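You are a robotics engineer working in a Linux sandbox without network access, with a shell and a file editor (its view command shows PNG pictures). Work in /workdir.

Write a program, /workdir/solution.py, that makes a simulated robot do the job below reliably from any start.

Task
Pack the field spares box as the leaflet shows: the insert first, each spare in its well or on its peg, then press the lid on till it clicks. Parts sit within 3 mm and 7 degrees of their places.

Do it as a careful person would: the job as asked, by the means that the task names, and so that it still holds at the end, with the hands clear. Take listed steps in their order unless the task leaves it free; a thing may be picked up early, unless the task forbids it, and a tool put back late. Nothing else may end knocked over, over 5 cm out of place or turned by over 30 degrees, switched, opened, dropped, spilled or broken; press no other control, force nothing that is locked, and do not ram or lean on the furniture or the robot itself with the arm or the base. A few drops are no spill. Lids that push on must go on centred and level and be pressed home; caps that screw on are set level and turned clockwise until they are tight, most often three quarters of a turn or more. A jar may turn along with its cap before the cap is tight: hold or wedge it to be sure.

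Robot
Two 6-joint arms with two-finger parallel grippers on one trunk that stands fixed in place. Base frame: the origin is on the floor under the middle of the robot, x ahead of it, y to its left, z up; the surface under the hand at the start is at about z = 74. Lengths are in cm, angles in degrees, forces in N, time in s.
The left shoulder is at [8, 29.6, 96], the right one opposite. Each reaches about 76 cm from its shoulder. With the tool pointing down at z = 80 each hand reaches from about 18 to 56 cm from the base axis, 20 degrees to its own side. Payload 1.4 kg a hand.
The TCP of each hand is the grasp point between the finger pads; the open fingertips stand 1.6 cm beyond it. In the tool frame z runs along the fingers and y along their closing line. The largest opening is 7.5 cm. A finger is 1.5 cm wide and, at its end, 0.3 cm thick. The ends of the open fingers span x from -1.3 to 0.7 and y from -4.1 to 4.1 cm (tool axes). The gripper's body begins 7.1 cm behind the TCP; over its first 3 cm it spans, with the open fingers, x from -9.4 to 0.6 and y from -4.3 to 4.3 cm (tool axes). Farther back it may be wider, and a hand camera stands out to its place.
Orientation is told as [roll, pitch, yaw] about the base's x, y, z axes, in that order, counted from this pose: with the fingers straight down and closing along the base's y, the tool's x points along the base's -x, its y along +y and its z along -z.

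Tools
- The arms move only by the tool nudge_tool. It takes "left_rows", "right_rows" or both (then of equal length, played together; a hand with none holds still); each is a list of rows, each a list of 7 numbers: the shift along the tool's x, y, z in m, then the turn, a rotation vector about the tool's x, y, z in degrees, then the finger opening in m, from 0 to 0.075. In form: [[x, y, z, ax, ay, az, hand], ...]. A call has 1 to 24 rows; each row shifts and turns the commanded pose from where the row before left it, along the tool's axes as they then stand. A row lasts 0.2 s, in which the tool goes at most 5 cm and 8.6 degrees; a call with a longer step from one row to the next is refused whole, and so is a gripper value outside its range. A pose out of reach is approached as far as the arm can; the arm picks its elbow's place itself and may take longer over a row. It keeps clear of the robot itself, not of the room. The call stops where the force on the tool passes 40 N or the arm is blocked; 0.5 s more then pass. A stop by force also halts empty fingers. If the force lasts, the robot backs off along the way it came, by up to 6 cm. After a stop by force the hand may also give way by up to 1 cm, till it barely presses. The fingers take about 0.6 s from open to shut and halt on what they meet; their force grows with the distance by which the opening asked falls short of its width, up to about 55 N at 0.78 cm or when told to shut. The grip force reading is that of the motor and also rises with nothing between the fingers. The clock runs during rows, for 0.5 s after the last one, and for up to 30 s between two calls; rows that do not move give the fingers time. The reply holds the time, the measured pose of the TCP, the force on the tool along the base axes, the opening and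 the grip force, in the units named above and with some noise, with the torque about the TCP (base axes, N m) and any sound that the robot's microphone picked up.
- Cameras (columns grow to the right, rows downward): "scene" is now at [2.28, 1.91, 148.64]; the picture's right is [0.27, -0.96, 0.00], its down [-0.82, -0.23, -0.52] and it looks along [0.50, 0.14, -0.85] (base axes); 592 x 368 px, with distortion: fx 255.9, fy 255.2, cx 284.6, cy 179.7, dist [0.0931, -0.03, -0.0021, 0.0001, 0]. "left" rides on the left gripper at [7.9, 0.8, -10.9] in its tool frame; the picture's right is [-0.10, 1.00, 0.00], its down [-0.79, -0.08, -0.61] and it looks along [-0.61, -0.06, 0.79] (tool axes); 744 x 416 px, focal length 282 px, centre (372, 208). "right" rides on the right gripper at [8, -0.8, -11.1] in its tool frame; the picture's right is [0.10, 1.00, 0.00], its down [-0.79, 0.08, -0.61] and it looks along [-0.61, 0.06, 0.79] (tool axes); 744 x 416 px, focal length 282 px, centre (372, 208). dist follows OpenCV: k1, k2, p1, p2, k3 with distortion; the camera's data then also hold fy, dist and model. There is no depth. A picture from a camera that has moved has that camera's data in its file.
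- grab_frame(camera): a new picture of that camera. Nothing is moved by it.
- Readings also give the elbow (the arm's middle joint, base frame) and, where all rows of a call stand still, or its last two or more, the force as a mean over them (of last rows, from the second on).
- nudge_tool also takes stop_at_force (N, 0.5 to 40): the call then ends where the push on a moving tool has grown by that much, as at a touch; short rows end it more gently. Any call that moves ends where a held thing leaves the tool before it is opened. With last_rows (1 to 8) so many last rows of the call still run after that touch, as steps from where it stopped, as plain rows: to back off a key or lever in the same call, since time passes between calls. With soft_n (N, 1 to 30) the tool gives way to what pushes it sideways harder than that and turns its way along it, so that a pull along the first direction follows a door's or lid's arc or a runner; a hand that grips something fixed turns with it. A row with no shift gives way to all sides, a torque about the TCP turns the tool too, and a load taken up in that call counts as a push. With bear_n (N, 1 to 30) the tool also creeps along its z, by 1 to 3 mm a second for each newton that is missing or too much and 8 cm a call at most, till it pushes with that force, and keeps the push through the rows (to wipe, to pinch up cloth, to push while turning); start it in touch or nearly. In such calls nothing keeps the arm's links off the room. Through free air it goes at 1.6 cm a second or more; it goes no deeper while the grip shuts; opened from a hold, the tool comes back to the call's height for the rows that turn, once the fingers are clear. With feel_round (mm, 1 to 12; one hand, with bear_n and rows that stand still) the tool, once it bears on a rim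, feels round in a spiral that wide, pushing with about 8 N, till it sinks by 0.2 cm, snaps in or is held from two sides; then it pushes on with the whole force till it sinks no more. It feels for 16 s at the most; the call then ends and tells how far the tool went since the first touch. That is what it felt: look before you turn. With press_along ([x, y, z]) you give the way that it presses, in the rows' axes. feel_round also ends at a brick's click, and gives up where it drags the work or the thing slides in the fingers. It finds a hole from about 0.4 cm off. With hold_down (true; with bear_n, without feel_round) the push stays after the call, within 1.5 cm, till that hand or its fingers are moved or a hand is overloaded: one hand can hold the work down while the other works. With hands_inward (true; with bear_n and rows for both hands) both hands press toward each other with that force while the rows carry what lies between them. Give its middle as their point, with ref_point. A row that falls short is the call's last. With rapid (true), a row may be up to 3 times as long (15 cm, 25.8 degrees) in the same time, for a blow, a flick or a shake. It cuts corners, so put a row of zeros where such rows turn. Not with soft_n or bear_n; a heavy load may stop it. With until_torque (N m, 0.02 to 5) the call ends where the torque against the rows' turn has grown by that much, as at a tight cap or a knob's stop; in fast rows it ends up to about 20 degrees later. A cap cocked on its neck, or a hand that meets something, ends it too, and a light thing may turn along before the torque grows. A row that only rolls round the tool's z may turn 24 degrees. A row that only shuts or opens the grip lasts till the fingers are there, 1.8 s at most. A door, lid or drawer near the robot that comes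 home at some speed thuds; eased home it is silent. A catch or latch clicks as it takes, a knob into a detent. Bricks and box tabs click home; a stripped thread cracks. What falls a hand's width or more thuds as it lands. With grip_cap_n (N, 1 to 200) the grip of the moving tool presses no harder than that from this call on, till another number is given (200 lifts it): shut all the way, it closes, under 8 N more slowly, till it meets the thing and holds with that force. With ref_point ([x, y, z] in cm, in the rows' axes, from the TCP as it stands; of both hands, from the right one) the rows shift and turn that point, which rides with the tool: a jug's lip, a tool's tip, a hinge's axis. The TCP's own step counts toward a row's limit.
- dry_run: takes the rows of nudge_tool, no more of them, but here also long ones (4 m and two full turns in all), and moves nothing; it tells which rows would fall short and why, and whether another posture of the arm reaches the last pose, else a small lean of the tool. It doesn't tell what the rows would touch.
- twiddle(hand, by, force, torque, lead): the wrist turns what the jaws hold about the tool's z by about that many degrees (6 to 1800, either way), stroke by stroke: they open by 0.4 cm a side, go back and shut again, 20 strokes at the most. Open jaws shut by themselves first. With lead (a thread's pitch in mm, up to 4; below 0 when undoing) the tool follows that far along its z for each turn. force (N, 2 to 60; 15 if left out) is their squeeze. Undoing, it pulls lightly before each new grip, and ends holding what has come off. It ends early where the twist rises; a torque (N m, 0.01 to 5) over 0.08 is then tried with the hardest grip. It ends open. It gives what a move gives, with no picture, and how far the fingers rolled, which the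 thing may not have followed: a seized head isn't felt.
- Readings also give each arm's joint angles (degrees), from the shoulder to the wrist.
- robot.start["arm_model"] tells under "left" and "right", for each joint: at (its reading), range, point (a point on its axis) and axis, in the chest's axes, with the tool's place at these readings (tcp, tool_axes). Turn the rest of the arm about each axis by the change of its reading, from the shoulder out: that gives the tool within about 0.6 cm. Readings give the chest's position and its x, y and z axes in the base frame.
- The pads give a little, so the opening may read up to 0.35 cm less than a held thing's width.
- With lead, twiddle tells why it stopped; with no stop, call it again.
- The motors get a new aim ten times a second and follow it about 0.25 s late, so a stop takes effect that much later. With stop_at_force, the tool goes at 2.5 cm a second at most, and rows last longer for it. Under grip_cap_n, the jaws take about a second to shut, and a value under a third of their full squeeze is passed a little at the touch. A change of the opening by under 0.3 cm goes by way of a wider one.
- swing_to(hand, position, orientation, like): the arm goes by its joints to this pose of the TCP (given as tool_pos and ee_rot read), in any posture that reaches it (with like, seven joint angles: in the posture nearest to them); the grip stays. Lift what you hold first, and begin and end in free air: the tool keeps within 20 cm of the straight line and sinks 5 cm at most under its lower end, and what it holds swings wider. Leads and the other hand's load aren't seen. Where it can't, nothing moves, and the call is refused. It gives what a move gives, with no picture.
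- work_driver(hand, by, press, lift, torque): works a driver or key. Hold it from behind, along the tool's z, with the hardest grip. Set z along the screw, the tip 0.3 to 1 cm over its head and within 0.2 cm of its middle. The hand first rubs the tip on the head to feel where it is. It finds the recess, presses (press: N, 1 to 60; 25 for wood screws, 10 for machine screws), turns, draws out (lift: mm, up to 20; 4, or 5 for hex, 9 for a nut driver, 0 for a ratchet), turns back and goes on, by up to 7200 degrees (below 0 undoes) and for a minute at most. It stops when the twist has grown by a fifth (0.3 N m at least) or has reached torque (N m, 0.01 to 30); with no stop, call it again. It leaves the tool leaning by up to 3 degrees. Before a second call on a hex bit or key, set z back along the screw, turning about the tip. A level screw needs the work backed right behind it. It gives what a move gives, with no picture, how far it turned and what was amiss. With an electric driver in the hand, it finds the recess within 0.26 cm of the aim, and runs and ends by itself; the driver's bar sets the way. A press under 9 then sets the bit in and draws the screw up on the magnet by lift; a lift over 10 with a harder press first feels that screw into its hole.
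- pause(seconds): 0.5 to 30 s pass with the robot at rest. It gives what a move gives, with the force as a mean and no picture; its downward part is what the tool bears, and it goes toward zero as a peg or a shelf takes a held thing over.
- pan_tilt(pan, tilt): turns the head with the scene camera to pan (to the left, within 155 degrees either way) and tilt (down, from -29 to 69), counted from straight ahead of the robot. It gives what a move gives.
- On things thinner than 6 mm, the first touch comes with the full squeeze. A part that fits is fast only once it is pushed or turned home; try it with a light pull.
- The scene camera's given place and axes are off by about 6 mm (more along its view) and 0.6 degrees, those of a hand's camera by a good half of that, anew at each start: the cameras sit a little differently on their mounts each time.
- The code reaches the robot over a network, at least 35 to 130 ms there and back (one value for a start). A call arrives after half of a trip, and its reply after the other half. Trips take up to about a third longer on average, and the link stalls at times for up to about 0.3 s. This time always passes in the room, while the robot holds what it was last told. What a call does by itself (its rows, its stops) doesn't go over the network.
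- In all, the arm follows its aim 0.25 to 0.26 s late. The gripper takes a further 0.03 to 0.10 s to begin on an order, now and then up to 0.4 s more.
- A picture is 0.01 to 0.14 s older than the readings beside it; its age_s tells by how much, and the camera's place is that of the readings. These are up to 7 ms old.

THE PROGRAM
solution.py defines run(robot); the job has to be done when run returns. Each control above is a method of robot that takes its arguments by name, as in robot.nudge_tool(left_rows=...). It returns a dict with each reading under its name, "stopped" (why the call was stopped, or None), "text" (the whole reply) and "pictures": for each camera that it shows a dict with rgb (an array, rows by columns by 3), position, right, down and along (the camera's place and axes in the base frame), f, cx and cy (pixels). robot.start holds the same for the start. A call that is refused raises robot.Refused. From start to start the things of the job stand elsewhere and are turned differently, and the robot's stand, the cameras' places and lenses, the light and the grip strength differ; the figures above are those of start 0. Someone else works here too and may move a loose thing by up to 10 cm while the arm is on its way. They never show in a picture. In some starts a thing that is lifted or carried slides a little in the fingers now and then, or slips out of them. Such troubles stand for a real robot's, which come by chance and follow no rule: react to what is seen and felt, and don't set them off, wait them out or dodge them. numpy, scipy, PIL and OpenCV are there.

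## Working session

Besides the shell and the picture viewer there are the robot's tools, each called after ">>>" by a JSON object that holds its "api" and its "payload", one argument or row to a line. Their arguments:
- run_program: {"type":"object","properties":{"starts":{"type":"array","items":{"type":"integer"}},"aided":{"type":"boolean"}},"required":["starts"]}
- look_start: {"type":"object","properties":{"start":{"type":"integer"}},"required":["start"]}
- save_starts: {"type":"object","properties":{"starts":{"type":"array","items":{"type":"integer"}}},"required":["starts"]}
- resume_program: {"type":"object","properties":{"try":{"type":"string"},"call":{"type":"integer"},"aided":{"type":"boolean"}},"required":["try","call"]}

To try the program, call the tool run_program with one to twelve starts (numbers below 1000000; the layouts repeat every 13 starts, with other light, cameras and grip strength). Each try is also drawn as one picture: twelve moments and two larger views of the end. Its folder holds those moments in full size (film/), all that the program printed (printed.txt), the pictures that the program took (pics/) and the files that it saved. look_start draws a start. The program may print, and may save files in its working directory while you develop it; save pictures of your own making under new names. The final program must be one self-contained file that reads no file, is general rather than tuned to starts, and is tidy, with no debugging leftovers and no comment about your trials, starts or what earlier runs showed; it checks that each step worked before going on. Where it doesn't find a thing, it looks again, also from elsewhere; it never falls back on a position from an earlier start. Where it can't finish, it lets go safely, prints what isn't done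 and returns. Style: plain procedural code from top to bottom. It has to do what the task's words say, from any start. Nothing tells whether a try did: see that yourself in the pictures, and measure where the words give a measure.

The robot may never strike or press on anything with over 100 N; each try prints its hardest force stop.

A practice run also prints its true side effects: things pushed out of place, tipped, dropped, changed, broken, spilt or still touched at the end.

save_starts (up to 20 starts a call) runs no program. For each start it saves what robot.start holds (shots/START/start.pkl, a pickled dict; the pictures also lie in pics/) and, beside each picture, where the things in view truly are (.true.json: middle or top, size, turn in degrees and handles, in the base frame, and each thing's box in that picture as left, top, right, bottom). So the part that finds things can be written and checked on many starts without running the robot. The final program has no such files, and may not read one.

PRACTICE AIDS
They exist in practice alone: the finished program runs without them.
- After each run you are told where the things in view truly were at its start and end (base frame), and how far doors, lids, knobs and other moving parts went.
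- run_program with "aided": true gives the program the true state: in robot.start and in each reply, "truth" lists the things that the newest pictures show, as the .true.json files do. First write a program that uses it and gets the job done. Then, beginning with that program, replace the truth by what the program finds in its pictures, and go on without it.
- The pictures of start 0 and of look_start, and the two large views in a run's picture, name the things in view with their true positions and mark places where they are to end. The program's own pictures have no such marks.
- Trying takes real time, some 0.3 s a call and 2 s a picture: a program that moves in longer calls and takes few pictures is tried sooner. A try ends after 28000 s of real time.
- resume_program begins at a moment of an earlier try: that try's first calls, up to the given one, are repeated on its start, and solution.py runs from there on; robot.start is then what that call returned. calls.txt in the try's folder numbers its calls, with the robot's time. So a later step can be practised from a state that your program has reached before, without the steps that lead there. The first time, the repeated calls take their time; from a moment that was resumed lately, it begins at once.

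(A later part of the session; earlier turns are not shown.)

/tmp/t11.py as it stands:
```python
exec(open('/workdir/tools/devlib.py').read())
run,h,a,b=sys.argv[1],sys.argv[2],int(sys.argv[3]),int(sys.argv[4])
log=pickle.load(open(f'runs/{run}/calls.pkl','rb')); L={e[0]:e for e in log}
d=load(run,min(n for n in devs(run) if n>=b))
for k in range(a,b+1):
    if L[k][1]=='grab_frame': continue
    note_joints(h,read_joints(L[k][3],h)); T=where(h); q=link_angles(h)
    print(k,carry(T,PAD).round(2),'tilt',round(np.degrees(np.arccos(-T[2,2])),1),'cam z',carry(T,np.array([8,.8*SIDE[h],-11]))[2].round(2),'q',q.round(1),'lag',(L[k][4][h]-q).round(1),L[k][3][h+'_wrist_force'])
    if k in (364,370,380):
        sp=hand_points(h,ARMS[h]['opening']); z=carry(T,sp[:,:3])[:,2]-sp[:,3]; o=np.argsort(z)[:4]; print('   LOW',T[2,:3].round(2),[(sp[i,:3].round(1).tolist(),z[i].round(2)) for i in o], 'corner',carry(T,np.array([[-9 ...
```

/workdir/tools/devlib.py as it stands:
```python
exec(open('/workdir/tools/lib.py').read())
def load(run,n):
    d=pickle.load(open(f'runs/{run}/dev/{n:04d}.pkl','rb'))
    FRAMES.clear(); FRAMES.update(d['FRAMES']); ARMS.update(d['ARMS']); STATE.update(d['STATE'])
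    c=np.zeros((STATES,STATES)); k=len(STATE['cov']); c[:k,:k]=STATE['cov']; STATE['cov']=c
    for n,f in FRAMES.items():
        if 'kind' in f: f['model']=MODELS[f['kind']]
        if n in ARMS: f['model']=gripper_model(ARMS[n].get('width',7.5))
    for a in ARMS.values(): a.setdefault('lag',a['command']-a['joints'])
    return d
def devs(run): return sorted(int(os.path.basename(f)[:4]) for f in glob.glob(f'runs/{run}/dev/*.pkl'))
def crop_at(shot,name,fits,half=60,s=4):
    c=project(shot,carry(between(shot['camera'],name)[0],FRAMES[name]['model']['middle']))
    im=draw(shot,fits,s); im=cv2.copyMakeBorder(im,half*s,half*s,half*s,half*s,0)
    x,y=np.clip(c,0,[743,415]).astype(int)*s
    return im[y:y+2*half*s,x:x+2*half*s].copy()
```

```bash
cd /workdir; export OMP_NUM_THREADS=1 OPENBLAS_NUM_THREADS=1; ls runs/027_start15 | head -30; python3 /tmp/t11.py 027_start15 left 977 993;  python3 - <<'E'
import pickle
for run,a,b in (('027_start15',975,1020),('027_start16',925,971)):
  L=pickle.load(open(f'runs/{run}/calls.pkl','rb'))
  for n,k,kw,r,c in L:
    if a<=n<=b and r.get('truth'):
        for t in r['truth']:
            if t['name'] in('spares box lid','field spares box'): print(run,n,k,t)
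E
sed -n '984,992p' runs/027_start15/calls.txt
```

```text
calls.pkl
calls.txt
cp_117_hover.pkl
cp_147_hover.pkl
cp_169_done.pkl
cp_188_held.pkl
cp_213_hover.pkl
cp_22_surveyed.pkl
cp_236_done.pkl
cp_250_held.pkl
cp_278_done.pkl
cp_298_held.pkl
cp_325_hover.pkl
cp_350_done.pkl
cp_380_held.pkl
cp_397_hover.pkl
cp_418_done.pkl
cp_435_held.pkl
cp_451_hover.pkl
cp_46_held.pkl
cp_470_done.pkl
cp_486_held.pkl
cp_519_hover.pkl
cp_542_done.pkl
cp_557_held.pkl
cp_577_hover.pkl
cp_598_done.pkl
cp_625_held.pkl
cp_650_done.pkl
cp_665_held.pkl
977 [52.39 20.1  81.75] tilt 35.9 cam z 87.09 q [ 14.7  33.2 102.5  12.9  99.3  15.8] lag [-0.3  0.9 -0.8 -0.5  0.6 -0.4] [-1.0, 0.3, 0.4]
978 [52.39 20.1  81.72] tilt 35.9 cam z 87.07 q [ 14.7  33.3 102.5  12.9  99.3  15.8] lag [-0.3  1.2 -0.8 -0.5  0.6 -0.4] [-1.3, 0.4, -0.7]
979 [52.29 20.09 81.42] tilt 35.5 cam z 86.85 q [ 14.7  33.7 102.5  12.9  99.3  15.8] lag [-0.4  1.1 -0.8 -0.5  0.5 -0.4] [-2.1, 0.7, -0.4]
980 [52.26 20.08 81.31] tilt 35.4 cam z 86.78 q [ 14.8  33.8 102.5  12.9  99.4  15.8] lag [-0.4  1.3 -0.8 -0.5  0.5 -0.4] [-2.1, 0.4, 0.1]
981 [52.29 20.16 81.3 ] tilt 35.4 cam z 86.77 q [ 14.6  33.8 102.4  12.9  99.3  15.8] lag [-0.3  1.5 -0.7 -0.5  0.6 -0.4] [-2.4, 0.0, 0.6]
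982 [52.34 20.16 80.97] tilt 35.3 cam z 86.46 q [ 14.6  34.4 102.4  12.6  99.3  15.8] lag [-0.3  1.3 -0.7 -0.1  0.6 -0.4] [-3.5, 0.4, 0.5]
983 [52.34 20.16 80.97] tilt 35.2 cam z 86.47 q [ 14.6  34.4 102.3  12.6  99.3  15.8] lag [-0.3  1.6 -0.7 -0.1  0.6 -0.4] [-3.5, 0.7, 1.6]
984 [52.35 20.15 80.95] tilt 35.3 cam z 86.44 q [ 14.6  34.4 102.3  12.5  99.3  15.8] lag [-0.3  1.9 -0.7 -0.1  0.6 -0.4] [-2.5, 1.7, 2.3]
985 [52.39 20.14 80.93] tilt 35.3 cam z 86.41 q [ 14.6  34.5 102.3  12.5  99.3  15.8] lag [-0.3  2.1 -0.6  0.   0.6 -0.4] [-5.9, 1.7, 3.7]
986 [52.39 20.14 80.93] tilt 35.3 cam z 86.41 q [ 14.6  34.5 102.3  12.5  99.3  15.8] lag [-0.3  2.4 -0.6  0.   0.6 -0.4] [-4.8, 1.6, 4.1]
987 [52.39 19.97 80.97] tilt 35.4 cam z 86.42 q [ 14.8  34.4 102.3  12.3  99.2  15.9] lag [-0.1 -0.7 -0.2 -0.1  0.1 -0.1] [-1.0, 0.8, 1.4]
988 [52.37 19.89 80.96] tilt 35.4 cam z 86.42 q [ 14.9  34.5 102.3  12.4  99.3  15.9] lag [-0.3 -0.7 -0.2 -0.2 -0.  -0.1] [-0.3, 0.3, -0.3]
989 [52.4  20.11 80.99] tilt 35.5 cam z 86.43 q [ 14.6  34.3 102.5  12.3  99.3  15.9] lag [-0.4 -2.4  0.8 -0.  -0.  -0.2] [3.8, -1.0, -1.6]
990 [52.32 20.17 81.51] tilt 35.9 cam z 86.84 q [ 14.6  33.3 103.   12.3  99.3  15.9] lag [-0.5 -2.   0.6 -0.  -0.1 -0.1] [3.5, -2.0, -1.5]
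991 [52.38 20.19 81.69] tilt 36.2 cam z 86.95 q [ 14.6  33.1 103.1  12.2  99.3  15.9] lag [-0.5 -2.2  0.9  0.1 -0.  -0.1] [4.1, -0.9, -1.0]
992 [52.5  20.16 82.19] tilt 36.8 cam z 87.32 q [ 14.5  32.4 103.1  12.2  99.3  15.9] lag [-0.5 -2.2  1.1  0.  -0.  -0.1] [3.1, -1.1, -0.8]
993 [53.02 20.04 84.72] tilt 38.1 cam z 89.52 q [ 14.5  30.  101.2  15.1  99.2  15.8] lag [-0.2 -1.9 -1.1  1.3  0.3 -0.3] [0.7, 0.5, -1.9]
027_start15 975 nudge_tool {'name': 'field spares box', 'centre': [52.1, 19.5, 76.9], 'size': [21.0, 12.6, 5.8], 'yaw': -94.0, 'tilt': 0, 'foot_top_z': [74.0, 79.8]}
027_start15 975 nudge_tool {'name': 'spares box lid', 'centre': [52.1, 19.5, 81.4], 'size': [21.0, 12.6, 2.7], 'yaw': -94.0, 'tilt': 0, 'foot_top_z': [80.0, 82.8]}
027_start15 976 grab_frame {'name': 'field spares box', 'centre': [52.1, 19.5, 76.9], 'size': [21.0, 12.6, 5.8], 'yaw': -94.0, 'tilt': 0, 'foot_top_z': [74.0, 79.8]}
027_start15 976 grab_frame {'name': 'spares box lid', 'centre': [52.1, 19.5, 81.4], 'size': [21.0, 12.6, 2.7], 'yaw': -94.0, 'tilt': 0, 'foot_top_z': [80.0, 82.8]}
027_start15 977 nudge_tool {'name': 'field spares box', 'centre': [52.1, 19.5, 76.9], 'size': [21.0, 12.6, 5.8], 'yaw': -94.0, 'tilt': 0, 'foot_top_z': [74.0, 79.8]}
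027_start15 977 nudge_tool {'name': 'spares box lid', 'centre': [52.1, 19.5, 81.4], 'size': [21.0, 12.6, 2.7], 'yaw': -94.0, 'tilt': 0, 'foot_top_z': [80.0, 82.8]}
027_start15 978 nudge_tool {'name': 'field spares box', 'centre': [52.1, 19.5, 76.9], 'size': [21.0, 12.6, 5.8], 'yaw': -94.0, 'tilt': 0, 'foot_top_z': [74.0, 79.8]}
027_start15 978 nudge_tool {'name': 'spares box lid', 'centre': [52.1, 19.5, 81.4], 'size': [21.0, 12.6, 2.7], 'yaw': -94.0, 'tilt': 0, 'foot_top_z': [80.0, 82.8]}
027_start15 979 nudge_tool {'name': 'field spares box', 'centre': [52.1, 19.5, 76.9], 'size': [21.0, 12.6, 5.8], 'yaw': -94.0, 'tilt': 0, 'foot_top_z': [74.0, 79.8]}
027_start15 979 nudge_tool {'name': 'spares box lid', 'centre': [52.0, 19.6, 81.1], 'size': [21.0, 12.6, 2.7], 'yaw': -94.0, 'tilt': 0, 'foot_top_z': [79.8, 82.5]}
027_start15 980 nudge_tool {'name': 'field spares box', 'centre': [52.1, 19.5, 76.9], 'size': [21.0, 12.6, 5.8], 'yaw': -94.0, 'tilt': 0, 'foot_top_z': [74.0, 79.8]}
027_start15 980 nudge_tool {'name': 'spares box lid', 'centre': [52.0, 19.6, 81.0], 'size': [21.0, 12.6, 2.7], 'yaw': -94.0, 'tilt': 0, 'foot_top_z': [79.6, 82.4]}
027_start15 981 nudge_tool {'name': 'field spares box', 'centre': [52.1, 19.5, 76.9], 'size': [21.0, 12.6, 5.8], 'yaw': -94.0, 'tilt': 0, 'foot_top_z': [74.0, 79.8]}
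027_start15 981 nudge_tool {'name': 'spares box lid', 'centre': [52.0, 19.6, 81.0], 'size': [21.0, 12.6, 2.7], 'yaw': -94.0, 'tilt': 0, 'foot_top_z': [79.6, 82.4]}
027_start15 982 nudge_tool {'name': 'field spares box', 'centre': [52.1, 19.6, 76.9], 'size': [21.0, 12.6, 5.8], 'yaw': -94.0, 'tilt': 0, 'foot_top_z': [74.0, 79.8]}
027_start15 982 nudge_tool {'name': 'spares box lid', 'centre': [52.1, 19.6, 80.7], 'size': [21.0, 12.6, 2.7], 'yaw': -94.0, 'tilt': 0, 'foot_top_z': [79.3, 82.1]}
027_start15 983 nudge_tool {'name': 'field spares box', 'centre': [52.1, 19.6, 76.9], 'size': [21.0, 12.6, 5.8], 'yaw': -94.0, 'tilt': 0, 'foot_top_z': [74.0, 79.8]}
027_start15 983 nudge_tool {'name': 'spares box lid', 'centre': [52.1, 19.6, 80.7], 'size': [21.0, 12.6, 2.7], 'yaw': -94.0, 'tilt': 0, 'foot_top_z': [79.3, 82.1]}
027_start15 984 nudge_tool {'name': 'field spares box', 'centre': [52.1, 19.6, 76.9], 'size': [21.0, 12.6, 5.8], 'yaw': -94.0, 'tilt': 0, 'foot_top_z': [74.0, 79.8]}
027_start15 984 nudge_tool {'name': 'spares box lid', 'centre': [52.1, 19.6, 80.7], 'size': [21.0, 12.6, 2.7], 'yaw': -94.0, 'tilt': 0, 'foot_top_z': [79.3, 82.1]}
027_start15 985 nudge_tool {'name': 'field spares box', 'centre': [52.1, 19.6, 76.9], 'size': [21.0, 12.6, 5.8], 'yaw': -94.0, 'tilt': 0, 'foot_top_z': [74.0, 79.8]}
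027_start15 985 nudge_tool {'name': 'spares box lid', 'centre': [52.1, 19.6, 80.7], 'size': [21.0, 12.6, 2.7], 'yaw': -94.0, 'tilt': 0, 'foot_top_z': [79.3, 82.0]}
027_start15 986 nudge_tool {'name': 'field spares box', 'centre': [52.1, 19.6, 76.9], 'size': [21.0, 12.6, 5.8], 'yaw': -94.0, 'tilt': 0, 'foot_top_z': [74.0, 79.8]}
027_start15 986 nudge_tool {'name': 'spares box lid', 'centre': [52.1, 19.6, 80.7], 'size': [21.0, 12.6, 2.7], 'yaw': -94.0, 'tilt': 0, 'foot_top_z': [79.3, 82.0]}
027_start15 987 nudge_tool {'name': 'field spares box', 'centre': [52.1, 19.6, 76.9], 'size': [21.0, 12.6, 5.8], 'yaw': -94.0, 'tilt': 0, 'foot_top_z': [74.0, 79.8]}
027_start15 987 nudge_tool {'name': 'spares box lid', 'centre': [52.1, 19.5, 80.7], 'size': [21.0, 12.6, 2.7], 'yaw': -94.0, 'tilt': 0, 'foot_top_z': [79.3, 82.0]}
027_start15 988 nudge_tool {'name': 'field spares box', 'centre': [52.1, 19.6, 76.9], 'size': [21.0, 12.6, 5.8], 'yaw': -94.0, 'tilt': 0, 'foot_top_z': [74.0, 79.8]}
027_start15 988 nudge_tool {'name': 'spares box lid', 'centre': [52.1, 19.6, 80.7], 'size': [21.0, 12.6, 2.7], 'yaw': -94.0, 'tilt': 0, 'foot_top_z': [79.3, 82.0]}
027_start15 989 nudge_tool {'name': 'field spares box', 'centre': [52.1, 19.6, 76.9], 'size': [21.0, 12.6, 5.8], 'yaw': -94.0, 'tilt': 0, 'foot_top_z': [74.0, 79.8]}
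027_start15 989 nudge_tool {'name': 'spares box lid', 'centre': [52.1, 19.6, 80.7], 'size': [21.0, 12.6, 2.7], 'yaw': -94.0, 'tilt': 0, 'foot_top_z': [79.3, 82.0]}
027_start15 990 nudge_tool {'name': 'field spares box', 'centre': [52.1, 19.6, 76.9], 'size': [21.0, 12.6, 5.8], 'yaw': -94.0, 'tilt': 0, 'foot_top_z': [74.0, 79.8]}
027_start15 990 nudge_tool {'name': 'spares box lid', 'centre': [52.1, 19.6, 80.7], 'size': [21.0, 12.6, 2.7], 'yaw': -94.0, 'tilt': 0, 'foot_top_z': [79.3, 82.0]}
027_start15 991 nudge_tool {'name': 'field spares box', 'centre': [52.1, 19.6, 76.9], 'size': [21.0, 12.6, 5.8], 'yaw': -94.0, 'tilt': 0, 'foot_top_z': [74.0, 79.8]}
027_start15 991 nudge_tool {'name': 'spares box lid', 'centre': [52.1, 19.6, 80.7], 'size': [21.0, 12.6, 2.7], 'yaw': -94.0, 'tilt': 0, 'foot_top_z': [79.3, 82.0]}
027_start15 992 nudge_tool {'name': 'field spares box', 'centre': [52.1, 19.6, 76.9], 'size': [21.0, 12.6, 5.8], 'yaw': -94.0, 'tilt': 0, 'foot_top_z': [74.0, 79.8]}
027_start15 992 nudge_tool {'name': 'spares box lid', 'centre': [52.1, 19.6, 80.7], 'size': [21.0, 12.6, 2.7], 'yaw': -94.0, 'tilt': 0, 'foot_top_z': [79.3, 82.0]}
027_start15 993 nudge_tool {'name': 'field spares box', 'centre': [52.1, 19.6, 76.9], 'size': [21.0, 12.6, 5.8], 'yaw': -94.0, 'tilt': 0, 'foot_top_z': [74.0, 79.8]}
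027_start15 993 nudge_tool {'name': 'spares box lid', 'centre': [52.1, 19.6, 80.7], 'size': [21.0, 12.6, 2.7], 'yaw': -94.0, 'tilt': 0, 'foot_top_z': [79.3, 82.0]}
027_start15 994 grab_frame {'name': 'field spares box', 'centre': [52.1, 19.6, 76.9], 'size': [21.0, 12.6, 5.8], 'yaw': -94.0, 'tilt': 0, 'foot_top_z': [74.0, 79.8]}
027_start15 994 grab_frame {'name': 'spares box lid', 'centre': [52.1, 19.6, 80.7], 'size': [21.0, 12.6, 2.7], 'yaw': -94.0, 'tilt': 0, 'foot_top_z': [79.3, 82.0]}
027_start15 995 nudge_tool {'name': 'field spares box', 'centre': [52.1, 19.6, 76.9], 'size': [21.0, 12.6, 5.8], 'yaw': -94.0, 'tilt': 0, 'foot_top_z': [74.0, 79.8]}
027_start15 995 nudge_tool {'name': 'spares box lid', 'centre': [52.1, 19.6, 80.7], 'size': [21.0, 12.6, 2.7], 'yaw': -94.0, 'tilt': 0, 'foot_top_z': [79.3, 82.0]}
027_start15 996 swing_to {'name': 'field spares box', 'centre': [52.1, 19.6, 76.9], 'size': [21.0, 12.6, 5.8], 'yaw': -94.0, 'tilt': 0, 'foot_top_z': [74.0, 79.8]}
027_start15 996 swing_to {'name': 'spares box lid', 'centre': [52.1, 19.6, 80.7], 'size': [21.0, 12.6, 2.7], 'yaw': -94.0, 'tilt': 0, 'foot_top_z': [79.3, 82.0]}
027_start15 997 grab_frame {'name': 'field spares box', 'centre': [52.1, 19.6, 76.9], 'size': [21.0, 12.6, 5.8], 'yaw': -94.0, 'tilt': 0, 'foot_top_z': [74.0, 79.8]}
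027_start15 997 grab_frame {'name': 'spares box lid', 'centre': [52.1, 19.6, 80.7], 'size': [21.0, 12.6, 2.7], 'yaw': -94.0, 'tilt': 0, 'foot_top_z': [79.3, 82.0]}
027_start15 998 nudge_tool {'name': 'field spares box', 'centre': [52.1, 19.6, 76.9], 'size': [21.0, 12.6, 5.8], 'yaw': -94.0, 'tilt': 0, 'foot_top_z': [74.0, 79.8]}
027_start15 998 nudge_tool {'name': 'spares box lid', 'centre': [52.1, 19.6, 80.7], 'size': [21.0, 12.6, 2.7], 'yaw': -94.0, 'tilt': 0, 'foot_top_z': [79.3, 82.0]}
027_start15 999 grab_frame {'name': 'field spares box', 'centre': [52.1, 19.6, 76.9], 'size': [21.0, 12.6, 5.8], 'yaw': -94.0, 'tilt': 0, 'foot_top_z': [74.0, 79.8]}
027_start15 999 grab_frame {'name': 'spares box lid', 'centre': [52.1, 19.6, 80.7], 'size': [21.0, 12.6, 2.7], 'yaw': -94.0, 'tilt': 0, 'foot_top_z': [79.3, 82.0]}
027_start15 1000 nudge_tool {'name': 'field spares box', 'centre': [52.1, 19.6, 76.9], 'size': [21.0, 12.6, 5.8], 'yaw': -94.0, 'tilt': 0, 'foot_top_z': [74.0, 79.8]}
027_start15 1000 nudge_tool {'name': 'spares box lid', 'centre': [52.1, 19.6, 80.7], 'size': [21.0, 12.6, 2.7], 'yaw': -94.0, 'tilt': 0, 'foot_top_z': [79.3, 82.0]}
027_start15 1001 nudge_tool {'name': 'field spares box', 'centre': [52.1, 19.6, 76.9], 'size': [21.0, 12.6, 5.8], 'yaw': -94.0, 'tilt': 0, 'foot_top_z': [74.0, 79.8]}
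027_start15 1001 nudge_tool {'name': 'spares box lid', 'centre': [52.1, 19.6, 80.7], 'size': [21.0, 12.6, 2.7], 'yaw': -94.0, 'tilt': 0, 'foot_top_z': [79.3, 82.0]}
027_start15 1002 nudge_tool {'name': 'field spares box', 'centre': [52.1, 19.6, 76.9], 'size': [21.0, 12.6, 5.8], 'yaw': -94.0, 'tilt': 0, 'foot_top_z': [74.0, 79.8]}
027_start15 1002 nudge_tool {'name': 'spares box lid', 'centre': [52.1, 19.6, 80.7], 'size': [21.0, 12.6, 2.7], 'yaw': -94.0, 'tilt': 0, 'foot_top_z': [79.3, 82.0]}
027_start15 1003 nudge_tool {'name': 'field spares box', 'centre': [52.1, 19.6, 76.9], 'size': [21.0, 12.6, 5.8], 'yaw': -94.0, 'tilt': 0, 'foot_top_z': [74.0, 79.8]}
027_start15 1003 nudge_tool {'name': 'spares box lid', 'centre': [52.1, 19.5, 80.7], 'size': [21.0, 12.6, 2.7], 'yaw': -94.0, 'tilt': 0, 'foot_top_z': [79.3, 82.0]}
027_start15 1004 nudge_tool {'name': 'field spares box', 'centre': [52.1, 19.6, 76.9], 'size': [21.0, 12.6, 5.8], 'yaw': -94.0, 'tilt': 0, 'foot_top_z': [74.0, 79.8]}
027_start15 1004 nudge_tool {'name': 'spares box lid', 'centre': [52.1, 19.5, 80.7], 'size': [21.0, 12.6, 2.7], 'yaw': -94.0, 'tilt': 0, 'foot_top_z': [79.3, 82.0]}
027_start15 1005 nudge_tool {'name': 'field spares box', 'centre': [52.1, 19.5, 76.9], 'size': [21.0, 12.6, 5.8], 'yaw': -94.0, 'tilt': 0, 'foot_top_z': [74.0, 79.8]}
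027_start15 1005 nudge_tool {'name': 'spares box lid', 'centre': [52.1, 19.5, 80.7], 'size': [21.0, 12.6, 2.7], 'yaw': -94.0, 'tilt': 0, 'foot_top_z': [79.3, 82.0]}
027_start15 1006 nudge_tool {'name': 'field spares box', 'centre': [52.1, 19.5, 76.9], 'size': [21.0, 12.6, 5.8], 'yaw': -94.0, 'tilt': 0, 'foot_top_z': [74.0, 79.8]}
027_start15 1006 nudge_tool {'name': 'spares box lid', 'centre': [52.1, 19.5, 80.7], 'size': [21.0, 12.6, 2.7], 'yaw': -94.0, 'tilt': 0, 'foot_top_z': [79.3, 82.0]}
027_start15 1007 nudge_tool {'name': 'field spares box', 'centre': [52.1, 19.5, 76.9], 'size': [21.0, 12.6, 5.8], 'yaw': -94.0, 'tilt': 0, 'foot_top_z': [74.0, 79.8]}
027_start15 1007 nudge_tool {'name': 'spares box lid', 'centre': [52.1, 19.5, 80.7], 'size': [21.0, 12.6, 2.7], 'yaw': -94.0, 'tilt': 0, 'foot_top_z': [79.3, 82.0]}
027_start15 1008 nudge_tool {'name': 'field spares box', 'centre': [52.1, 19.5, 76.9], 'size': [21.0, 12.6, 5.8], 'yaw': -94.0, 'tilt': 0, 'foot_top_z': [74.0, 79.8]}
027_start15 1008 nudge_tool {'name': 'spares box lid', 'centre': [52.1, 19.5, 80.7], 'size': [21.0, 12.6, 2.7], 'yaw': -94.0, 'tilt': 0, 'foot_top_z': [79.3, 82.0]}
027_start15 1009 nudge_tool {'name': 'field spares box', 'centre': [52.1, 19.5, 76.9], 'size': [21.0, 12.6, 5.8], 'yaw': -94.0, 'tilt': 0, 'foot_top_z': [74.0, 79.8]}
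027_start15 1009 nudge_tool {'name': 'spares box lid', 'centre': [52.1, 19.5, 80.7], 'size': [21.0, 12.6, 2.7], 'yaw': -94.0, 'tilt': 0, 'foot_top_z': [79.3, 82.0]}
027_start15 1010 nudge_tool {'name': 'field spares box', 'centre': [52.1, 19.5, 76.9], 'size': [21.0, 12.6, 5.8], 'yaw': -94.0, 'tilt': 0, 'foot_top_z': [74.0, 79.8]}
027_start15 1010 nudge_tool {'name': 'spares box lid', 'centre': [52.1, 19.5, 80.7], 'size': [21.0, 12.6, 2.7], 'yaw': -94.0, 'tilt': 0, 'foot_top_z': [79.3, 82.0]}
027_start15 1011 nudge_tool {'name': 'field spares box', 'centre': [52.1, 19.5, 76.9], 'size': [21.0, 12.6, 5.8], 'yaw': -94.0, 'tilt': 0, 'foot_top_z': [74.0, 79.8]}
027_start15 1011 nudge_tool {'name': 'spares box lid', 'centre': [52.1, 19.5, 80.7], 'size': [21.0, 12.6, 2.7], 'yaw': -94.0, 'tilt': 0, 'foot_top_z': [79.3, 82.0]}
< truncated lines 122-144 >
... 'foot_top_z': [74.0, 79.8]}
027_start16 927 nudge_tool {'name': 'spares box lid', 'centre': [45.1, 17.2, 81.5], 'size': [21.0, 12.6, 2.7], 'yaw': -144.0, 'tilt': 0, 'foot_top_z': [80.1, 82.9]}
027_start16 928 nudge_tool {'name': 'field spares box', 'centre': [44.9, 17.2, 76.9], 'size': [21.0, 12.6, 5.8], 'yaw': 36.0, 'tilt': 0, 'foot_top_z': [74.0, 79.8]}
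027_start16 928 nudge_tool {'name': 'spares box lid', 'centre': [45.0, 17.2, 81.4], 'size': [21.0, 12.6, 2.7], 'yaw': -144.0, 'tilt': 0, 'foot_top_z': [80.1, 82.8]}
027_start16 929 nudge_tool {'name': 'field spares box', 'centre': [44.9, 17.2, 76.9], 'size': [21.0, 12.6, 5.8], 'yaw': 36.0, 'tilt': 0, 'foot_top_z': [74.0, 79.8]}
027_start16 929 nudge_tool {'name': 'spares box lid', 'centre': [45.0, 17.2, 81.2], 'size': [21.0, 12.6, 2.7], 'yaw': -144.0, 'tilt': 0, 'foot_top_z': [79.8, 82.7]}
027_start16 930 nudge_tool {'name': 'field spares box', 'centre': [44.9, 17.2, 76.9], 'size': [21.0, 12.6, 5.8], 'yaw': 36.0, 'tilt': 0, 'foot_top_z': [74.0, 79.8]}
027_start16 930 nudge_tool {'name': 'spares box lid', 'centre': [44.9, 17.2, 81.0], 'size': [21.0, 12.6, 2.7], 'yaw': -144.0, 'tilt': 1, 'foot_top_z': [79.5, 82.5]}
027_start16 931 nudge_tool {'name': 'field spares box', 'centre': [44.9, 17.2, 76.9], 'size': [21.0, 12.6, 5.8], 'yaw': 36.0, 'tilt': 0, 'foot_top_z': [74.0, 79.8]}
027_start16 931 nudge_tool {'name': 'spares box lid', 'centre': [44.8, 17.2, 80.9], 'size': [21.0, 12.6, 2.7], 'yaw': -144.0, 'tilt': 1, 'foot_top_z': [79.3, 82.4]}
027_start16 932 nudge_tool {'name': 'field spares box', 'centre': [44.9, 17.2, 76.9], 'size': [21.0, 12.6, 5.8], 'yaw': 36.0, 'tilt': 0, 'foot_top_z': [74.0, 79.8]}
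027_start16 932 nudge_tool {'name': 'spares box lid', 'centre': [44.9, 17.2, 80.8], 'size': [21.0, 12.6, 2.7], 'yaw': -144.0, 'tilt': 1, 'foot_top_z': [79.2, 82.3]}
027_start16 933 nudge_tool {'name': 'field spares box', 'centre': [44.9, 17.2, 76.9], 'size': [21.0, 12.6, 5.8], 'yaw': 36.0, 'tilt': 0, 'foot_top_z': [74.0, 79.8]}
027_start16 933 nudge_tool {'name': 'spares box lid', 'centre': [44.9, 17.2, 80.8], 'size': [21.0, 12.6, 2.7], 'yaw': -144.0, 'tilt': 1, 'foot_top_z': [79.2, 82.3]}
027_start16 934 nudge_tool {'name': 'field spares box', 'centre': [44.9, 17.2, 76.9], 'size': [21.0, 12.6, 5.8], 'yaw': 36.0, 'tilt': 0, 'foot_top_z': [74.0, 79.8]}
027_start16 934 nudge_tool {'name': 'spares box lid', 'centre': [44.9, 17.2, 80.8], 'size': [21.0, 12.6, 2.7], 'yaw': -144.0, 'tilt': 1, 'foot_top_z': [79.2, 82.3]}
027_start16 935 nudge_tool {'name': 'field spares box', 'centre': [44.9, 17.2, 76.9], 'size': [21.0, 12.6, 5.8], 'yaw': 36.0, 'tilt': 0, 'foot_top_z': [74.0, 79.8]}
027_start16 935 nudge_tool {'name': 'spares box lid', 'centre': [44.9, 17.2, 80.8], 'size': [21.0, 12.6, 2.7], 'yaw': -144.0, 'tilt': 1, 'foot_top_z': [79.2, 82.3]}
027_start16 936 nudge_tool {'name': 'field spares box', 'centre': [44.9, 17.2, 76.9], 'size': [21.0, 12.6, 5.8], 'yaw': 36.0, 'tilt': 0, 'foot_top_z': [74.0, 79.8]}
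027_start16 936 nudge_tool {'name': 'spares box lid', 'centre': [44.9, 17.2, 80.8], 'size': [21.0, 12.6, 2.7], 'yaw': -144.0, 'tilt': 1, 'foot_top_z': [79.2, 82.3]}
027_start16 937 nudge_tool {'name': 'field spares box', 'centre': [44.9, 17.2, 76.9], 'size': [21.0, 12.6, 5.8], 'yaw': 36.0, 'tilt': 0, 'foot_top_z': [74.0, 79.8]}
027_start16 937 nudge_tool {'name': 'spares box lid', 'centre': [44.9, 17.2, 80.8], 'size': [21.0, 12.6, 2.7], 'yaw': -144.0, 'tilt': 1, 'foot_top_z': [79.2, 82.3]}
027_start16 938 nudge_tool {'name': 'field spares box', 'centre': [44.9, 17.2, 76.9], 'size': [21.0, 12.6, 5.8], 'yaw': 36.0, 'tilt': 0, 'foot_top_z': [74.0, 79.8]}
027_start16 938 nudge_tool {'name': 'spares box lid', 'centre': [45.0, 17.2, 80.8], 'size': [21.0, 12.6, 2.7], 'yaw': -144.0, 'tilt': 1, 'foot_top_z': [79.2, 82.3]}
027_start16 939 nudge_tool {'name': 'field spares box', 'centre': [44.9, 17.2, 76.9], 'size': [21.0, 12.6, 5.8], 'yaw': 36.0, 'tilt': 0, 'foot_top_z': [74.0, 79.8]}
027_start16 939 nudge_tool {'name': 'spares box lid', 'centre': [44.9, 17.2, 80.7], 'size': [21.0, 12.6, 2.7], 'yaw': -144.0, 'tilt': 0, 'foot_top_z': [79.3, 82.0]}
027_start16 940 nudge_tool {'name': 'field spares box', 'centre': [44.9, 17.2, 76.9], 'size': [21.0, 12.6, 5.8], 'yaw': 36.0, 'tilt': 0, 'foot_top_z': [74.0, 79.8]}
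027_start16 940 nudge_tool {'name': 'spares box lid', 'centre': [44.9, 17.2, 80.7], 'size': [21.0, 12.6, 2.7], 'yaw': -144.0, 'tilt': 0, 'foot_top_z': [79.3, 82.0]}
027_start16 941 nudge_tool {'name': 'field spares box', 'centre': [44.9, 17.2, 76.9], 'size': [21.0, 12.6, 5.8], 'yaw': 36.0, 'tilt': 0, 'foot_top_z': [74.0, 79.8]}
027_start16 941 nudge_tool {'name': 'spares box lid', 'centre': [44.9, 17.2, 80.7], 'size': [21.0, 12.6, 2.7], 'yaw': -144.0, 'tilt': 0, 'foot_top_z': [79.3, 82.0]}
027_start16 942 nudge_tool {'name': 'field spares box', 'centre': [44.9, 17.2, 76.9], 'size': [21.0, 12.6, 5.8], 'yaw': 36.0, 'tilt': 0, 'foot_top_z': [74.0, 79.8]}
027_start16 942 nudge_tool {'name': 'spares box lid', 'centre': [44.9, 17.2, 80.7], 'size': [21.0, 12.6, 2.7], 'yaw': -144.0, 'tilt': 0, 'foot_top_z': [79.3, 82.0]}
027_start16 943 nudge_tool {'name': 'field spares box', 'centre': [44.9, 17.2, 76.9], 'size': [21.0, 12.6, 5.8], 'yaw': 36.0, 'tilt': 0, 'foot_top_z': [74.0, 79.8]}
027_start16 943 nudge_tool {'name': 'spares box lid', 'centre': [44.9, 17.2, 80.7], 'size': [21.0, 12.6, 2.7], 'yaw': -144.0, 'tilt': 0, 'foot_top_z': [79.3, 82.0]}
027_start16 944 nudge_tool {'name': 'field spares box', 'centre': [44.9, 17.2, 76.9], 'size': [21.0, 12.6, 5.8], 'yaw': 36.0, 'tilt': 0, 'foot_top_z': [74.0, 79.8]}
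027_start16 944 nudge_tool {'name': 'spares box lid', 'centre': [44.9, 17.2, 80.7], 'size': [21.0, 12.6, 2.7], 'yaw': -144.0, 'tilt': 0, 'foot_top_z': [79.3, 82.0]}
027_start16 945 grab_frame {'name': 'field spares box', 'centre': [44.9, 17.2, 76.9], 'size': [21.0, 12.6, 5.8], 'yaw': 36.0, 'tilt': 0, 'foot_top_z': [74.0, 79.8]}
027_start16 945 grab_frame {'name': 'spares box lid', 'centre': [44.9, 17.2, 80.7], 'size': [21.0, 12.6, 2.7], 'yaw': -144.0, 'tilt': 0, 'foot_top_z': [79.3, 82.0]}
027_start16 946 nudge_tool {'name': 'field spares box', 'centre': [44.9, 17.2, 76.9], 'size': [21.0, 12.6, 5.8], 'yaw': 36.0, 'tilt': 0, 'foot_top_z': [74.0, 79.8]}
027_start16 946 nudge_tool {'name': 'spares box lid', 'centre': [44.9, 17.2, 80.7], 'size': [21.0, 12.6, 2.7], 'yaw': -144.0, 'tilt': 0, 'foot_top_z': [79.3, 82.0]}
027_start16 947 swing_to {'name': 'field spares box', 'centre': [44.9, 17.2, 76.9], 'size': [21.0, 12.6, 5.8], 'yaw': 36.0, 'tilt': 0, 'foot_top_z': [74.0, 79.8]}
027_start16 947 swing_to {'name': 'spares box lid', 'centre': [44.9, 17.2, 80.7], 'size': [21.0, 12.6, 2.7], 'yaw': -144.0, 'tilt': 0, 'foot_top_z': [79.3, 82.0]}
027_start16 948 grab_frame {'name': 'field spares box', 'centre': [44.9, 17.2, 76.9], 'size': [21.0, 12.6, 5.8], 'yaw': 36.0, 'tilt': 0, 'foot_top_z': [74.0, 79.8]}
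027_start16 948 grab_frame {'name': 'spares box lid', 'centre': [44.9, 17.2, 80.7], 'size': [21.0, 12.6, 2.7], 'yaw': -144.0, 'tilt': 0, 'foot_top_z': [79.3, 82.0]}
027_start16 949 nudge_tool {'name': 'field spares box', 'centre': [44.9, 17.2, 76.9], 'size': [21.0, 12.6, 5.8], 'yaw': 36.0, 'tilt': 0, 'foot_top_z': [74.0, 79.8]}
027_start16 949 nudge_tool {'name': 'spares box lid', 'centre': [44.9, 17.2, 80.7], 'size': [21.0, 12.6, 2.7], 'yaw': -144.0, 'tilt': 0, 'foot_top_z': [79.3, 82.0]}
027_start16 950 nudge_tool {'name': 'field spares box', 'centre': [44.9, 17.2, 76.9], 'size': [21.0, 12.6, 5.8], 'yaw': 36.0, 'tilt': 0, 'foot_top_z': [74.0, 79.8]}
027_start16 950 nudge_tool {'name': 'spares box lid', 'centre': [44.9, 17.2, 80.7], 'size': [21.0, 12.6, 2.7], 'yaw': -144.0, 'tilt': 0, 'foot_top_z': [79.3, 82.0]}
027_start16 951 grab_frame {'name': 'field spares box', 'centre': [44.9, 17.2, 76.9], 'size': [21.0, 12.6, 5.8], 'yaw': 36.0, 'tilt': 0, 'foot_top_z': [74.0, 79.8]}
027_start16 951 grab_frame {'name': 'spares box lid', 'centre': [44.9, 17.2, 80.7], 'size': [21.0, 12.6, 2.7], 'yaw': -144.0, 'tilt': 0, 'foot_top_z': [79.3, 82.0]}
027_start16 952 nudge_tool {'name': 'field spares box', 'centre': [44.9, 17.2, 76.9], 'size': [21.0, 12.6, 5.8], 'yaw': 36.0, 'tilt': 0, 'foot_top_z': [74.0, 79.8]}
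027_start16 952 nudge_tool {'name': 'spares box lid', 'centre': [44.9, 17.2, 80.7], 'size': [21.0, 12.6, 2.7], 'yaw': -144.0, 'tilt': 0, 'foot_top_z': [79.3, 82.0]}
027_start16 953 nudge_tool {'name': 'field spares box', 'centre': [44.9, 17.2, 76.9], 'size': [21.0, 12.6, 5.8], 'yaw': 36.0, 'tilt': 0, 'foot_top_z': [74.0, 79.8]}
027_start16 953 nudge_tool {'name': 'spares box lid', 'centre': [44.9, 17.2, 80.7], 'size': [21.0, 12.6, 2.7], 'yaw': -144.0, 'tilt': 0, 'foot_top_z': [79.3, 82.0]}
027_start16 954 nudge_tool {'name': 'field spares box', 'centre': [44.9, 17.2, 76.9], 'size': [21.0, 12.6, 5.8], 'yaw': 36.0, 'tilt': 0, 'foot_top_z': [74.0, 79.8]}
027_start16 954 nudge_tool {'name': 'spares box lid', 'centre': [44.9, 17.2, 80.7], 'size': [21.0, 12.6, 2.7], 'yaw': -144.0, 'tilt': 0, 'foot_top_z': [79.3, 82.0]}
027_start16 955 nudge_tool {'name': 'field spares box', 'centre': [44.9, 17.2, 76.9], 'size': [21.0, 12.6, 5.8], 'yaw': 36.0, 'tilt': 0, 'foot_top_z': [74.0, 79.8]}
027_start16 955 nudge_tool {'name': 'spares box lid', 'centre': [44.9, 17.2, 80.7], 'size': [21.0, 12.6, 2.7], 'yaw': -144.0, 'tilt': 0, 'foot_top_z': [79.3, 82.0]}
027_start16 956 nudge_tool {'name': 'field spares box', 'centre': [44.9, 17.2, 76.9], 'size': [21.0, 12.6, 5.8], 'yaw': 36.0, 'tilt': 0, 'foot_top_z': [74.0, 79.8]}
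027_start16 956 nudge_tool {'name': 'spares box lid', 'centre': [44.9, 17.2, 80.7], 'size': [21.0, 12.6, 2.7], 'yaw': -144.0, 'tilt': 0, 'foot_top_z': [79.3, 82.0]}
027_start16 957 nudge_tool {'name': 'field spares box', 'centre': [44.9, 17.2, 76.9], 'size': [21.0, 12.6, 5.8], 'yaw': 36.0, 'tilt': 0, 'foot_top_z': [74.0, 79.8]}
027_start16 957 nudge_tool {'name': 'spares box lid', 'centre': [44.9, 17.2, 80.7], 'size': [21.0, 12.6, 2.7], 'yaw': -144.0, 'tilt': 0, 'foot_top_z': [79.3, 82.0]}
027_start16 958 nudge_tool {'name': 'field spares box', 'centre': [44.9, 17.2, 76.9], 'size': [21.0, 12.6, 5.8], 'yaw': 36.0, 'tilt': 0, 'foot_top_z': [74.0, 79.8]}
027_start16 958 nudge_tool {'name': 'spares box lid', 'centre': [44.9, 17.2, 80.7], 'size': [21.0, 12.6, 2.7], 'yaw': -144.0, 'tilt': 0, 'foot_top_z': [79.3, 82.0]}
027_start16 959 nudge_tool {'name': 'field spares box', 'centre': [44.9, 17.2, 76.9], 'size': [21.0, 12.6, 5.8], 'yaw': 36.0, 'tilt': 0, 'foot_top_z': [74.0, 79.8]}
027_start16 959 nudge_tool {'name': 'spares box lid', 'centre': [44.9, 17.2, 80.7], 'size': [21.0, 12.6, 2.7], 'yaw': -144.0, 'tilt': 0, 'foot_top_z': [79.3, 82.0]}
027_start16 960 nudge_tool {'name': 'field spares box', 'centre': [44.9, 17.2, 76.9], 'size': [21.0, 12.6, 5.8], 'yaw': 36.0, 'tilt': 0, 'foot_top_z': [74.0, 79.8]}
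027_start16 960 nudge_tool {'name': 'spares box lid', 'centre': [44.9, 17.2, 80.7], 'size': [21.0, 12.6, 2.7], 'yaw': -144.0, 'tilt': 0, 'foot_top_z': [79.3, 82.0]}
027_start16 961 nudge_tool {'name': 'field spares box', 'centre': [44.9, 17.2, 76.9], 'size': [21.0, 12.6, 5.8], 'yaw': 36.0, 'tilt': 0, 'foot_top_z': [74.0, 79.8]}
027_start16 961 nudge_tool {'name': 'spares box lid', 'centre': [44.9, 17.2, 80.7], 'size': [21.0, 12.6, 2.7], 'yaw': -144.0, 'tilt': 0, 'foot_top_z': [79.3, 82.0]}
027_start16 962 nudge_tool {'name': 'field spares box', 'centre': [44.9, 17.2, 76.9], 'size': [21.0, 12.6, 5.8], 'yaw': 36.0, 'tilt': 0, 'foot_top_z': [74.0, 79.8]}
027_start16 962 nudge_tool {'name': 'spares box lid', 'centre': [44.9, 17.2, 80.7], 'size': [21.0, 12.6, 2.7], 'yaw': -144.0, 'tilt': 0, 'foot_top_z': [79.3, 82.0]}
027_start16 963 nudge_tool {'name': 'field spares box', 'centre': [44.9, 17.2, 76.9], 'size': [21.0, 12.6, 5.8], 'yaw': 36.0, 'tilt': 0, 'foot_top_z': [74.0, 79.8]}
027_start16 963 nudge_tool {'name': 'spares box lid', 'centre': [44.9, 17.2, 80.7], 'size': [21.0, 12.6, 2.7], 'yaw': -144.0, 'tilt': 0, 'foot_top_z': [79.3, 82.0]}
027_start16 964 nudge_tool {'name': 'field spares box', 'centre': [44.9, 17.2, 76.9], 'size': [21.0, 12.6, 5.8], 'yaw': 36.0, 'tilt': 0, 'foot_top_z': [74.0, 79.8]}
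027_start16 964 nudge_tool {'name': 'spares box lid', 'centre': [44.9, 17.2, 80.6], 'size': [21.0, 12.6, 2.7], 'yaw': -144.0, 'tilt': 0, 'foot_top_z': [79.3, 82.0]}
027_start16 965 nudge_tool {'name': 'field spares box', 'centre': [44.9, 17.2, 76.9], 'size': [21.0, 12.6, 5.8], 'yaw': 36.0, 'tilt': 0, 'foot_top_z': [74.0, 79.8]}
027_start16 965 nudge_tool {'name': 'spares box lid', 'centre': [44.9, 17.2, 80.6], 'size': [21.0, 12.6, 2.7], 'yaw': -144.0, 'tilt': 0, 'foot_top_z': [79.2, 81.9]}
027_start16 966 nudge_tool {'name': 'field spares box', 'centre': [44.9, 17.2, 76.9], 'size': [21.0, 12.6, 5.8], 'yaw': 36.0, 'tilt': 0, 'foot_top_z': [74.0, 79.8]}
027_start16 966 nudge_tool {'name': 'spares box lid', 'centre': [44.9, 17.2, 80.6], 'size': [21.0, 12.6, 2.7], 'yaw': -144.0, 'tilt': 0, 'foot_top_z': [79.2, 81.9]}
027_start16 967 nudge_tool {'name': 'field spares box', 'centre': [44.9, 17.2, 76.9], 'size': [21.0, 12.6, 5.8], 'yaw': 36.0, 'tilt': 0, 'foot_top_z': [74.0, 79.8]}
027_start16 967 nudge_tool {'name': 'spares box lid', 'centre': [44.9, 17.2, 80.6], 'size': [21.0, 12.6, 2.7], 'yaw': -144.0, 'tilt': 0, 'foot_top_z': [79.2, 81.9]}
027_start16 968 nudge_tool {'name': 'field spares box', 'centre': [44.9, 17.2, 76.9], 'size': [21.0, 12.6, 5.8], 'yaw': 36.0, 'tilt': 0, 'foot_top_z': [74.0, 79.8]}
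027_start16 968 nudge_tool {'name': 'spares box lid', 'centre': [44.9, 17.2, 80.6], 'size': [21.0, 12.6, 2.7], 'yaw': -144.0, 'tilt': 0, 'foot_top_z': [79.2, 81.9]}
027_start16 969 grab_frame {'name': 'field spares box', 'centre': [44.9, 17.2, 76.9], 'size': [21.0, 12.6, 5.8], 'yaw': 36.0, 'tilt': 0, 'foot_top_z': [74.0, 79.8]}
027_start16 969 grab_frame {'name': 'spares box lid', 'centre': [44.9, 17.2, 80.6], 'size': [21.0, 12.6, 2.7], 'yaw': -144.0, 'tilt': 0, 'foot_top_z': [79.2, 81.9]}
027_start16 970 nudge_tool {'name': 'field spares box', 'centre': [44.9, 17.2, 76.9], 'size': [21.0, 12.6, 5.8], 'yaw': 36.0, 'tilt': 0, 'foot_top_z': [74.0, 79.8]}
027_start16 970 nudge_tool {'name': 'spares box lid', 'centre': [44.9, 17.2, 80.6], 'size': [21.0, 12.6, 2.7], 'yaw': -144.0, 'tilt': 0, 'foot_top_z': [79.2, 81.9]}
027_start16 971 swing_to {'name': 'field spares box', 'centre': [44.9, 17.2, 76.9], 'size': [21.0, 12.6, 5.8], 'yaw': 36.0, 'tilt': 0, 'foot_top_z': [74.0, 79.8]}
027_start16 971 swing_to {'name': 'spares box lid', 'centre': [44.9, 17.2, 80.6], 'size': [21.0, 12.6, 2.7], 'yaw': -144.0, 'tilt': 0, 'foot_top_z': [79.2, 81.9]}
984 1107.2 s nudge_tool
985 1108.0 s nudge_tool
986 1108.8 s nudge_tool
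987 1110.0 s nudge_tool
988 1111.2 s nudge_tool
989 1112.0 s nudge_tool
990 1112.8 s nudge_tool
991 1113.6 s nudge_tool
992 1114.4 s nudge_tool
```

View /workdir/runs/027_start15/film.png

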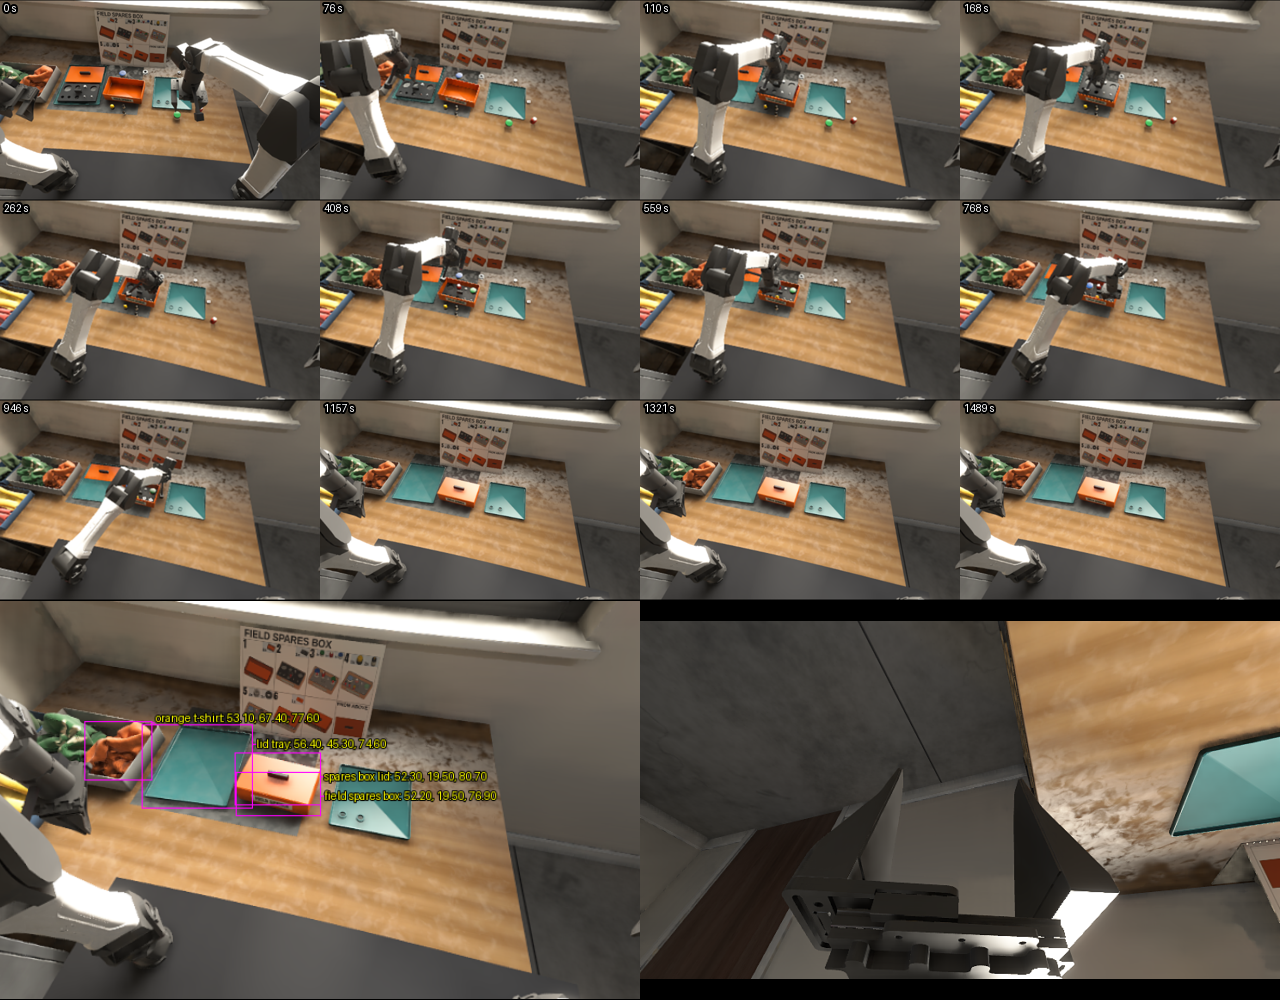

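```bash
cd /workdir; export OMP_NUM_THREADS=1 OPENBLAS_NUM_THREADS=1; cat ex25.py; python3 - <<'E'
import pickle
for run,a,b in (('027_start15',1007,1018),('027_start18',1296,1304),('027_start19',917,924)):
  L=pickle.load(open(f'runs/{run}/calls.pkl','rb')); o=[]
  for n,k,kw,r,c in L:
    if a<=n<=b and r.get('truth'):
        t=[t for t in r['truth'] if t['name']=='spares box lid'][0]; o.append(f"{r['left_wrist_force'][2]}N:{t['centre'][2]}/{t['foot_top_z'][0]}/{t['foot_top_z'][1]}")
    if 'snap' in r.get('text',''): print(n,[ (k,v) for k,v in r.items() if k not in('text','truth') and not k.startswith(('right','chest','left_joint','left_elbow','head'))])
  print(run,*o)
E
ls runs/027_start15/cp_9*
```

```text
def resume_from(robot,run,n):
    d=pickle.load(open(f'/workdir/runs/{run}/dev/{n:04d}.pkl','rb')); restore(d)
    c=np.zeros((STATES,STATES)); k=len(STATE['cov']); c[:k,:k]=STATE['cov']; STATE['cov']=c; STATE['reply']=robot.start; DEV['n']=n-1
class Done(Exception): pass
def main(robot):
    global advance
    resume_from(robot,'024_start1',321); look(robot,'left'); say('oil',is_packed('oil'),lean(FRAMES['oil']['pose']))
    a=advance
    def advance(robot,name,failed):
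        if name=='primer': raise Done
        a(robot,name,failed)
    try: pack(robot)
    except Done: pass
988 [('stopped', None), ('clock', 1111.2), ('left_tool_pos', [51.75, 19.53, 81.44]), ('left_ee_rot', [-0.6, -32.5, 3.9]), ('left_wrist_force', [-0.3, 0.3, -0.3]), ('left_mean force', [-0.27, 0.05, -0.51]), ('left_moment', [-0.01, 0.01, 0.0]), ('left_grip_width', 7.5), ('left_gripper_force', 0.0), ("left joints allow a turn about the tool's z of", [140.0, -100.0]), ('heard', 'snap')]
027_start15 7.2N:80.7/79.3/82.0 7.9N:80.7/79.3/82.0 10.5N:80.7/79.3/82.0 14.2N:80.7/79.3/82.0 16.3N:80.7/79.3/82.0 18.5N:80.7/79.3/82.0 20.9N:80.7/79.3/82.0 25.4N:80.7/79.3/82.0 27.4N:80.7/79.3/82.0 30.3N:80.7/79.3/82.0 5.9N:80.7/79.3/82.0 2.2N:80.7/79.3/82.0
1302 [('stopped', None), ('clock', 1433.6), ('left_tool_pos', [39.4, 17.24, 83.4]), ('left_ee_rot', [-1.8, -11.4, -21.3]), ('left_wrist_force', [0.6, -0.4, 20.9]), ('left_moment', [0.05, 0.1, -0.02]), ('left_grip_width', 0.32), ('left_gripper_force', 0.0), ("left joints allow a turn about the tool's z of", [120.0, -120.0]), ('heard', 'snap')]
027_start18 5.9N:80.7/79.3/82.0 5.3N:80.7/79.3/82.0 8.7N:80.7/79.3/82.0 10.1N:80.7/79.3/82.0 12.1N:80.7/79.3/82.0 16.2N:80.6/79.3/82.0 20.9N:80.6/79.2/81.9 22.3N:80.6/79.2/81.9 3.7N:80.6/79.2/81.9
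922 [('stopped', None), ('clock', 1002.8), ('left_tool_pos', [57.66, 22.45, 83.33]), ('left_ee_rot', [-2.4, -22.3, -4.8]), ('left_wrist_force', [0.1, -0.3, 17.2]), ('left_moment', [-0.01, -0.04, 0.0]), ('left_grip_width', 0.29), ('left_gripper_force', 0.1), ("left joints allow a turn about the tool's z of", [120.0, -120.0]), ('heard', 'snap')]
027_start19 5.9N:80.7/79.3/82.0 6.9N:80.7/79.3/82.0 9.2N:80.7/79.3/82.0 12.1N:80.7/79.3/82.0 15.6N:80.7/79.3/82.0 17.2N:80.6/79.2/81.9 19.5N:80.6/79.2/81.9 4.5N:80.6/79.2/81.9
runs/027_start15/cp_912_hover.pkl
runs/027_start15/cp_934_done.pkl
runs/027_start15/cp_956_held.pkl
runs/027_start15/cp_976_hover.pkl
runs/027_start15/cp_97_hover.pkl
runs/027_start15/cp_994_done.pkl
```

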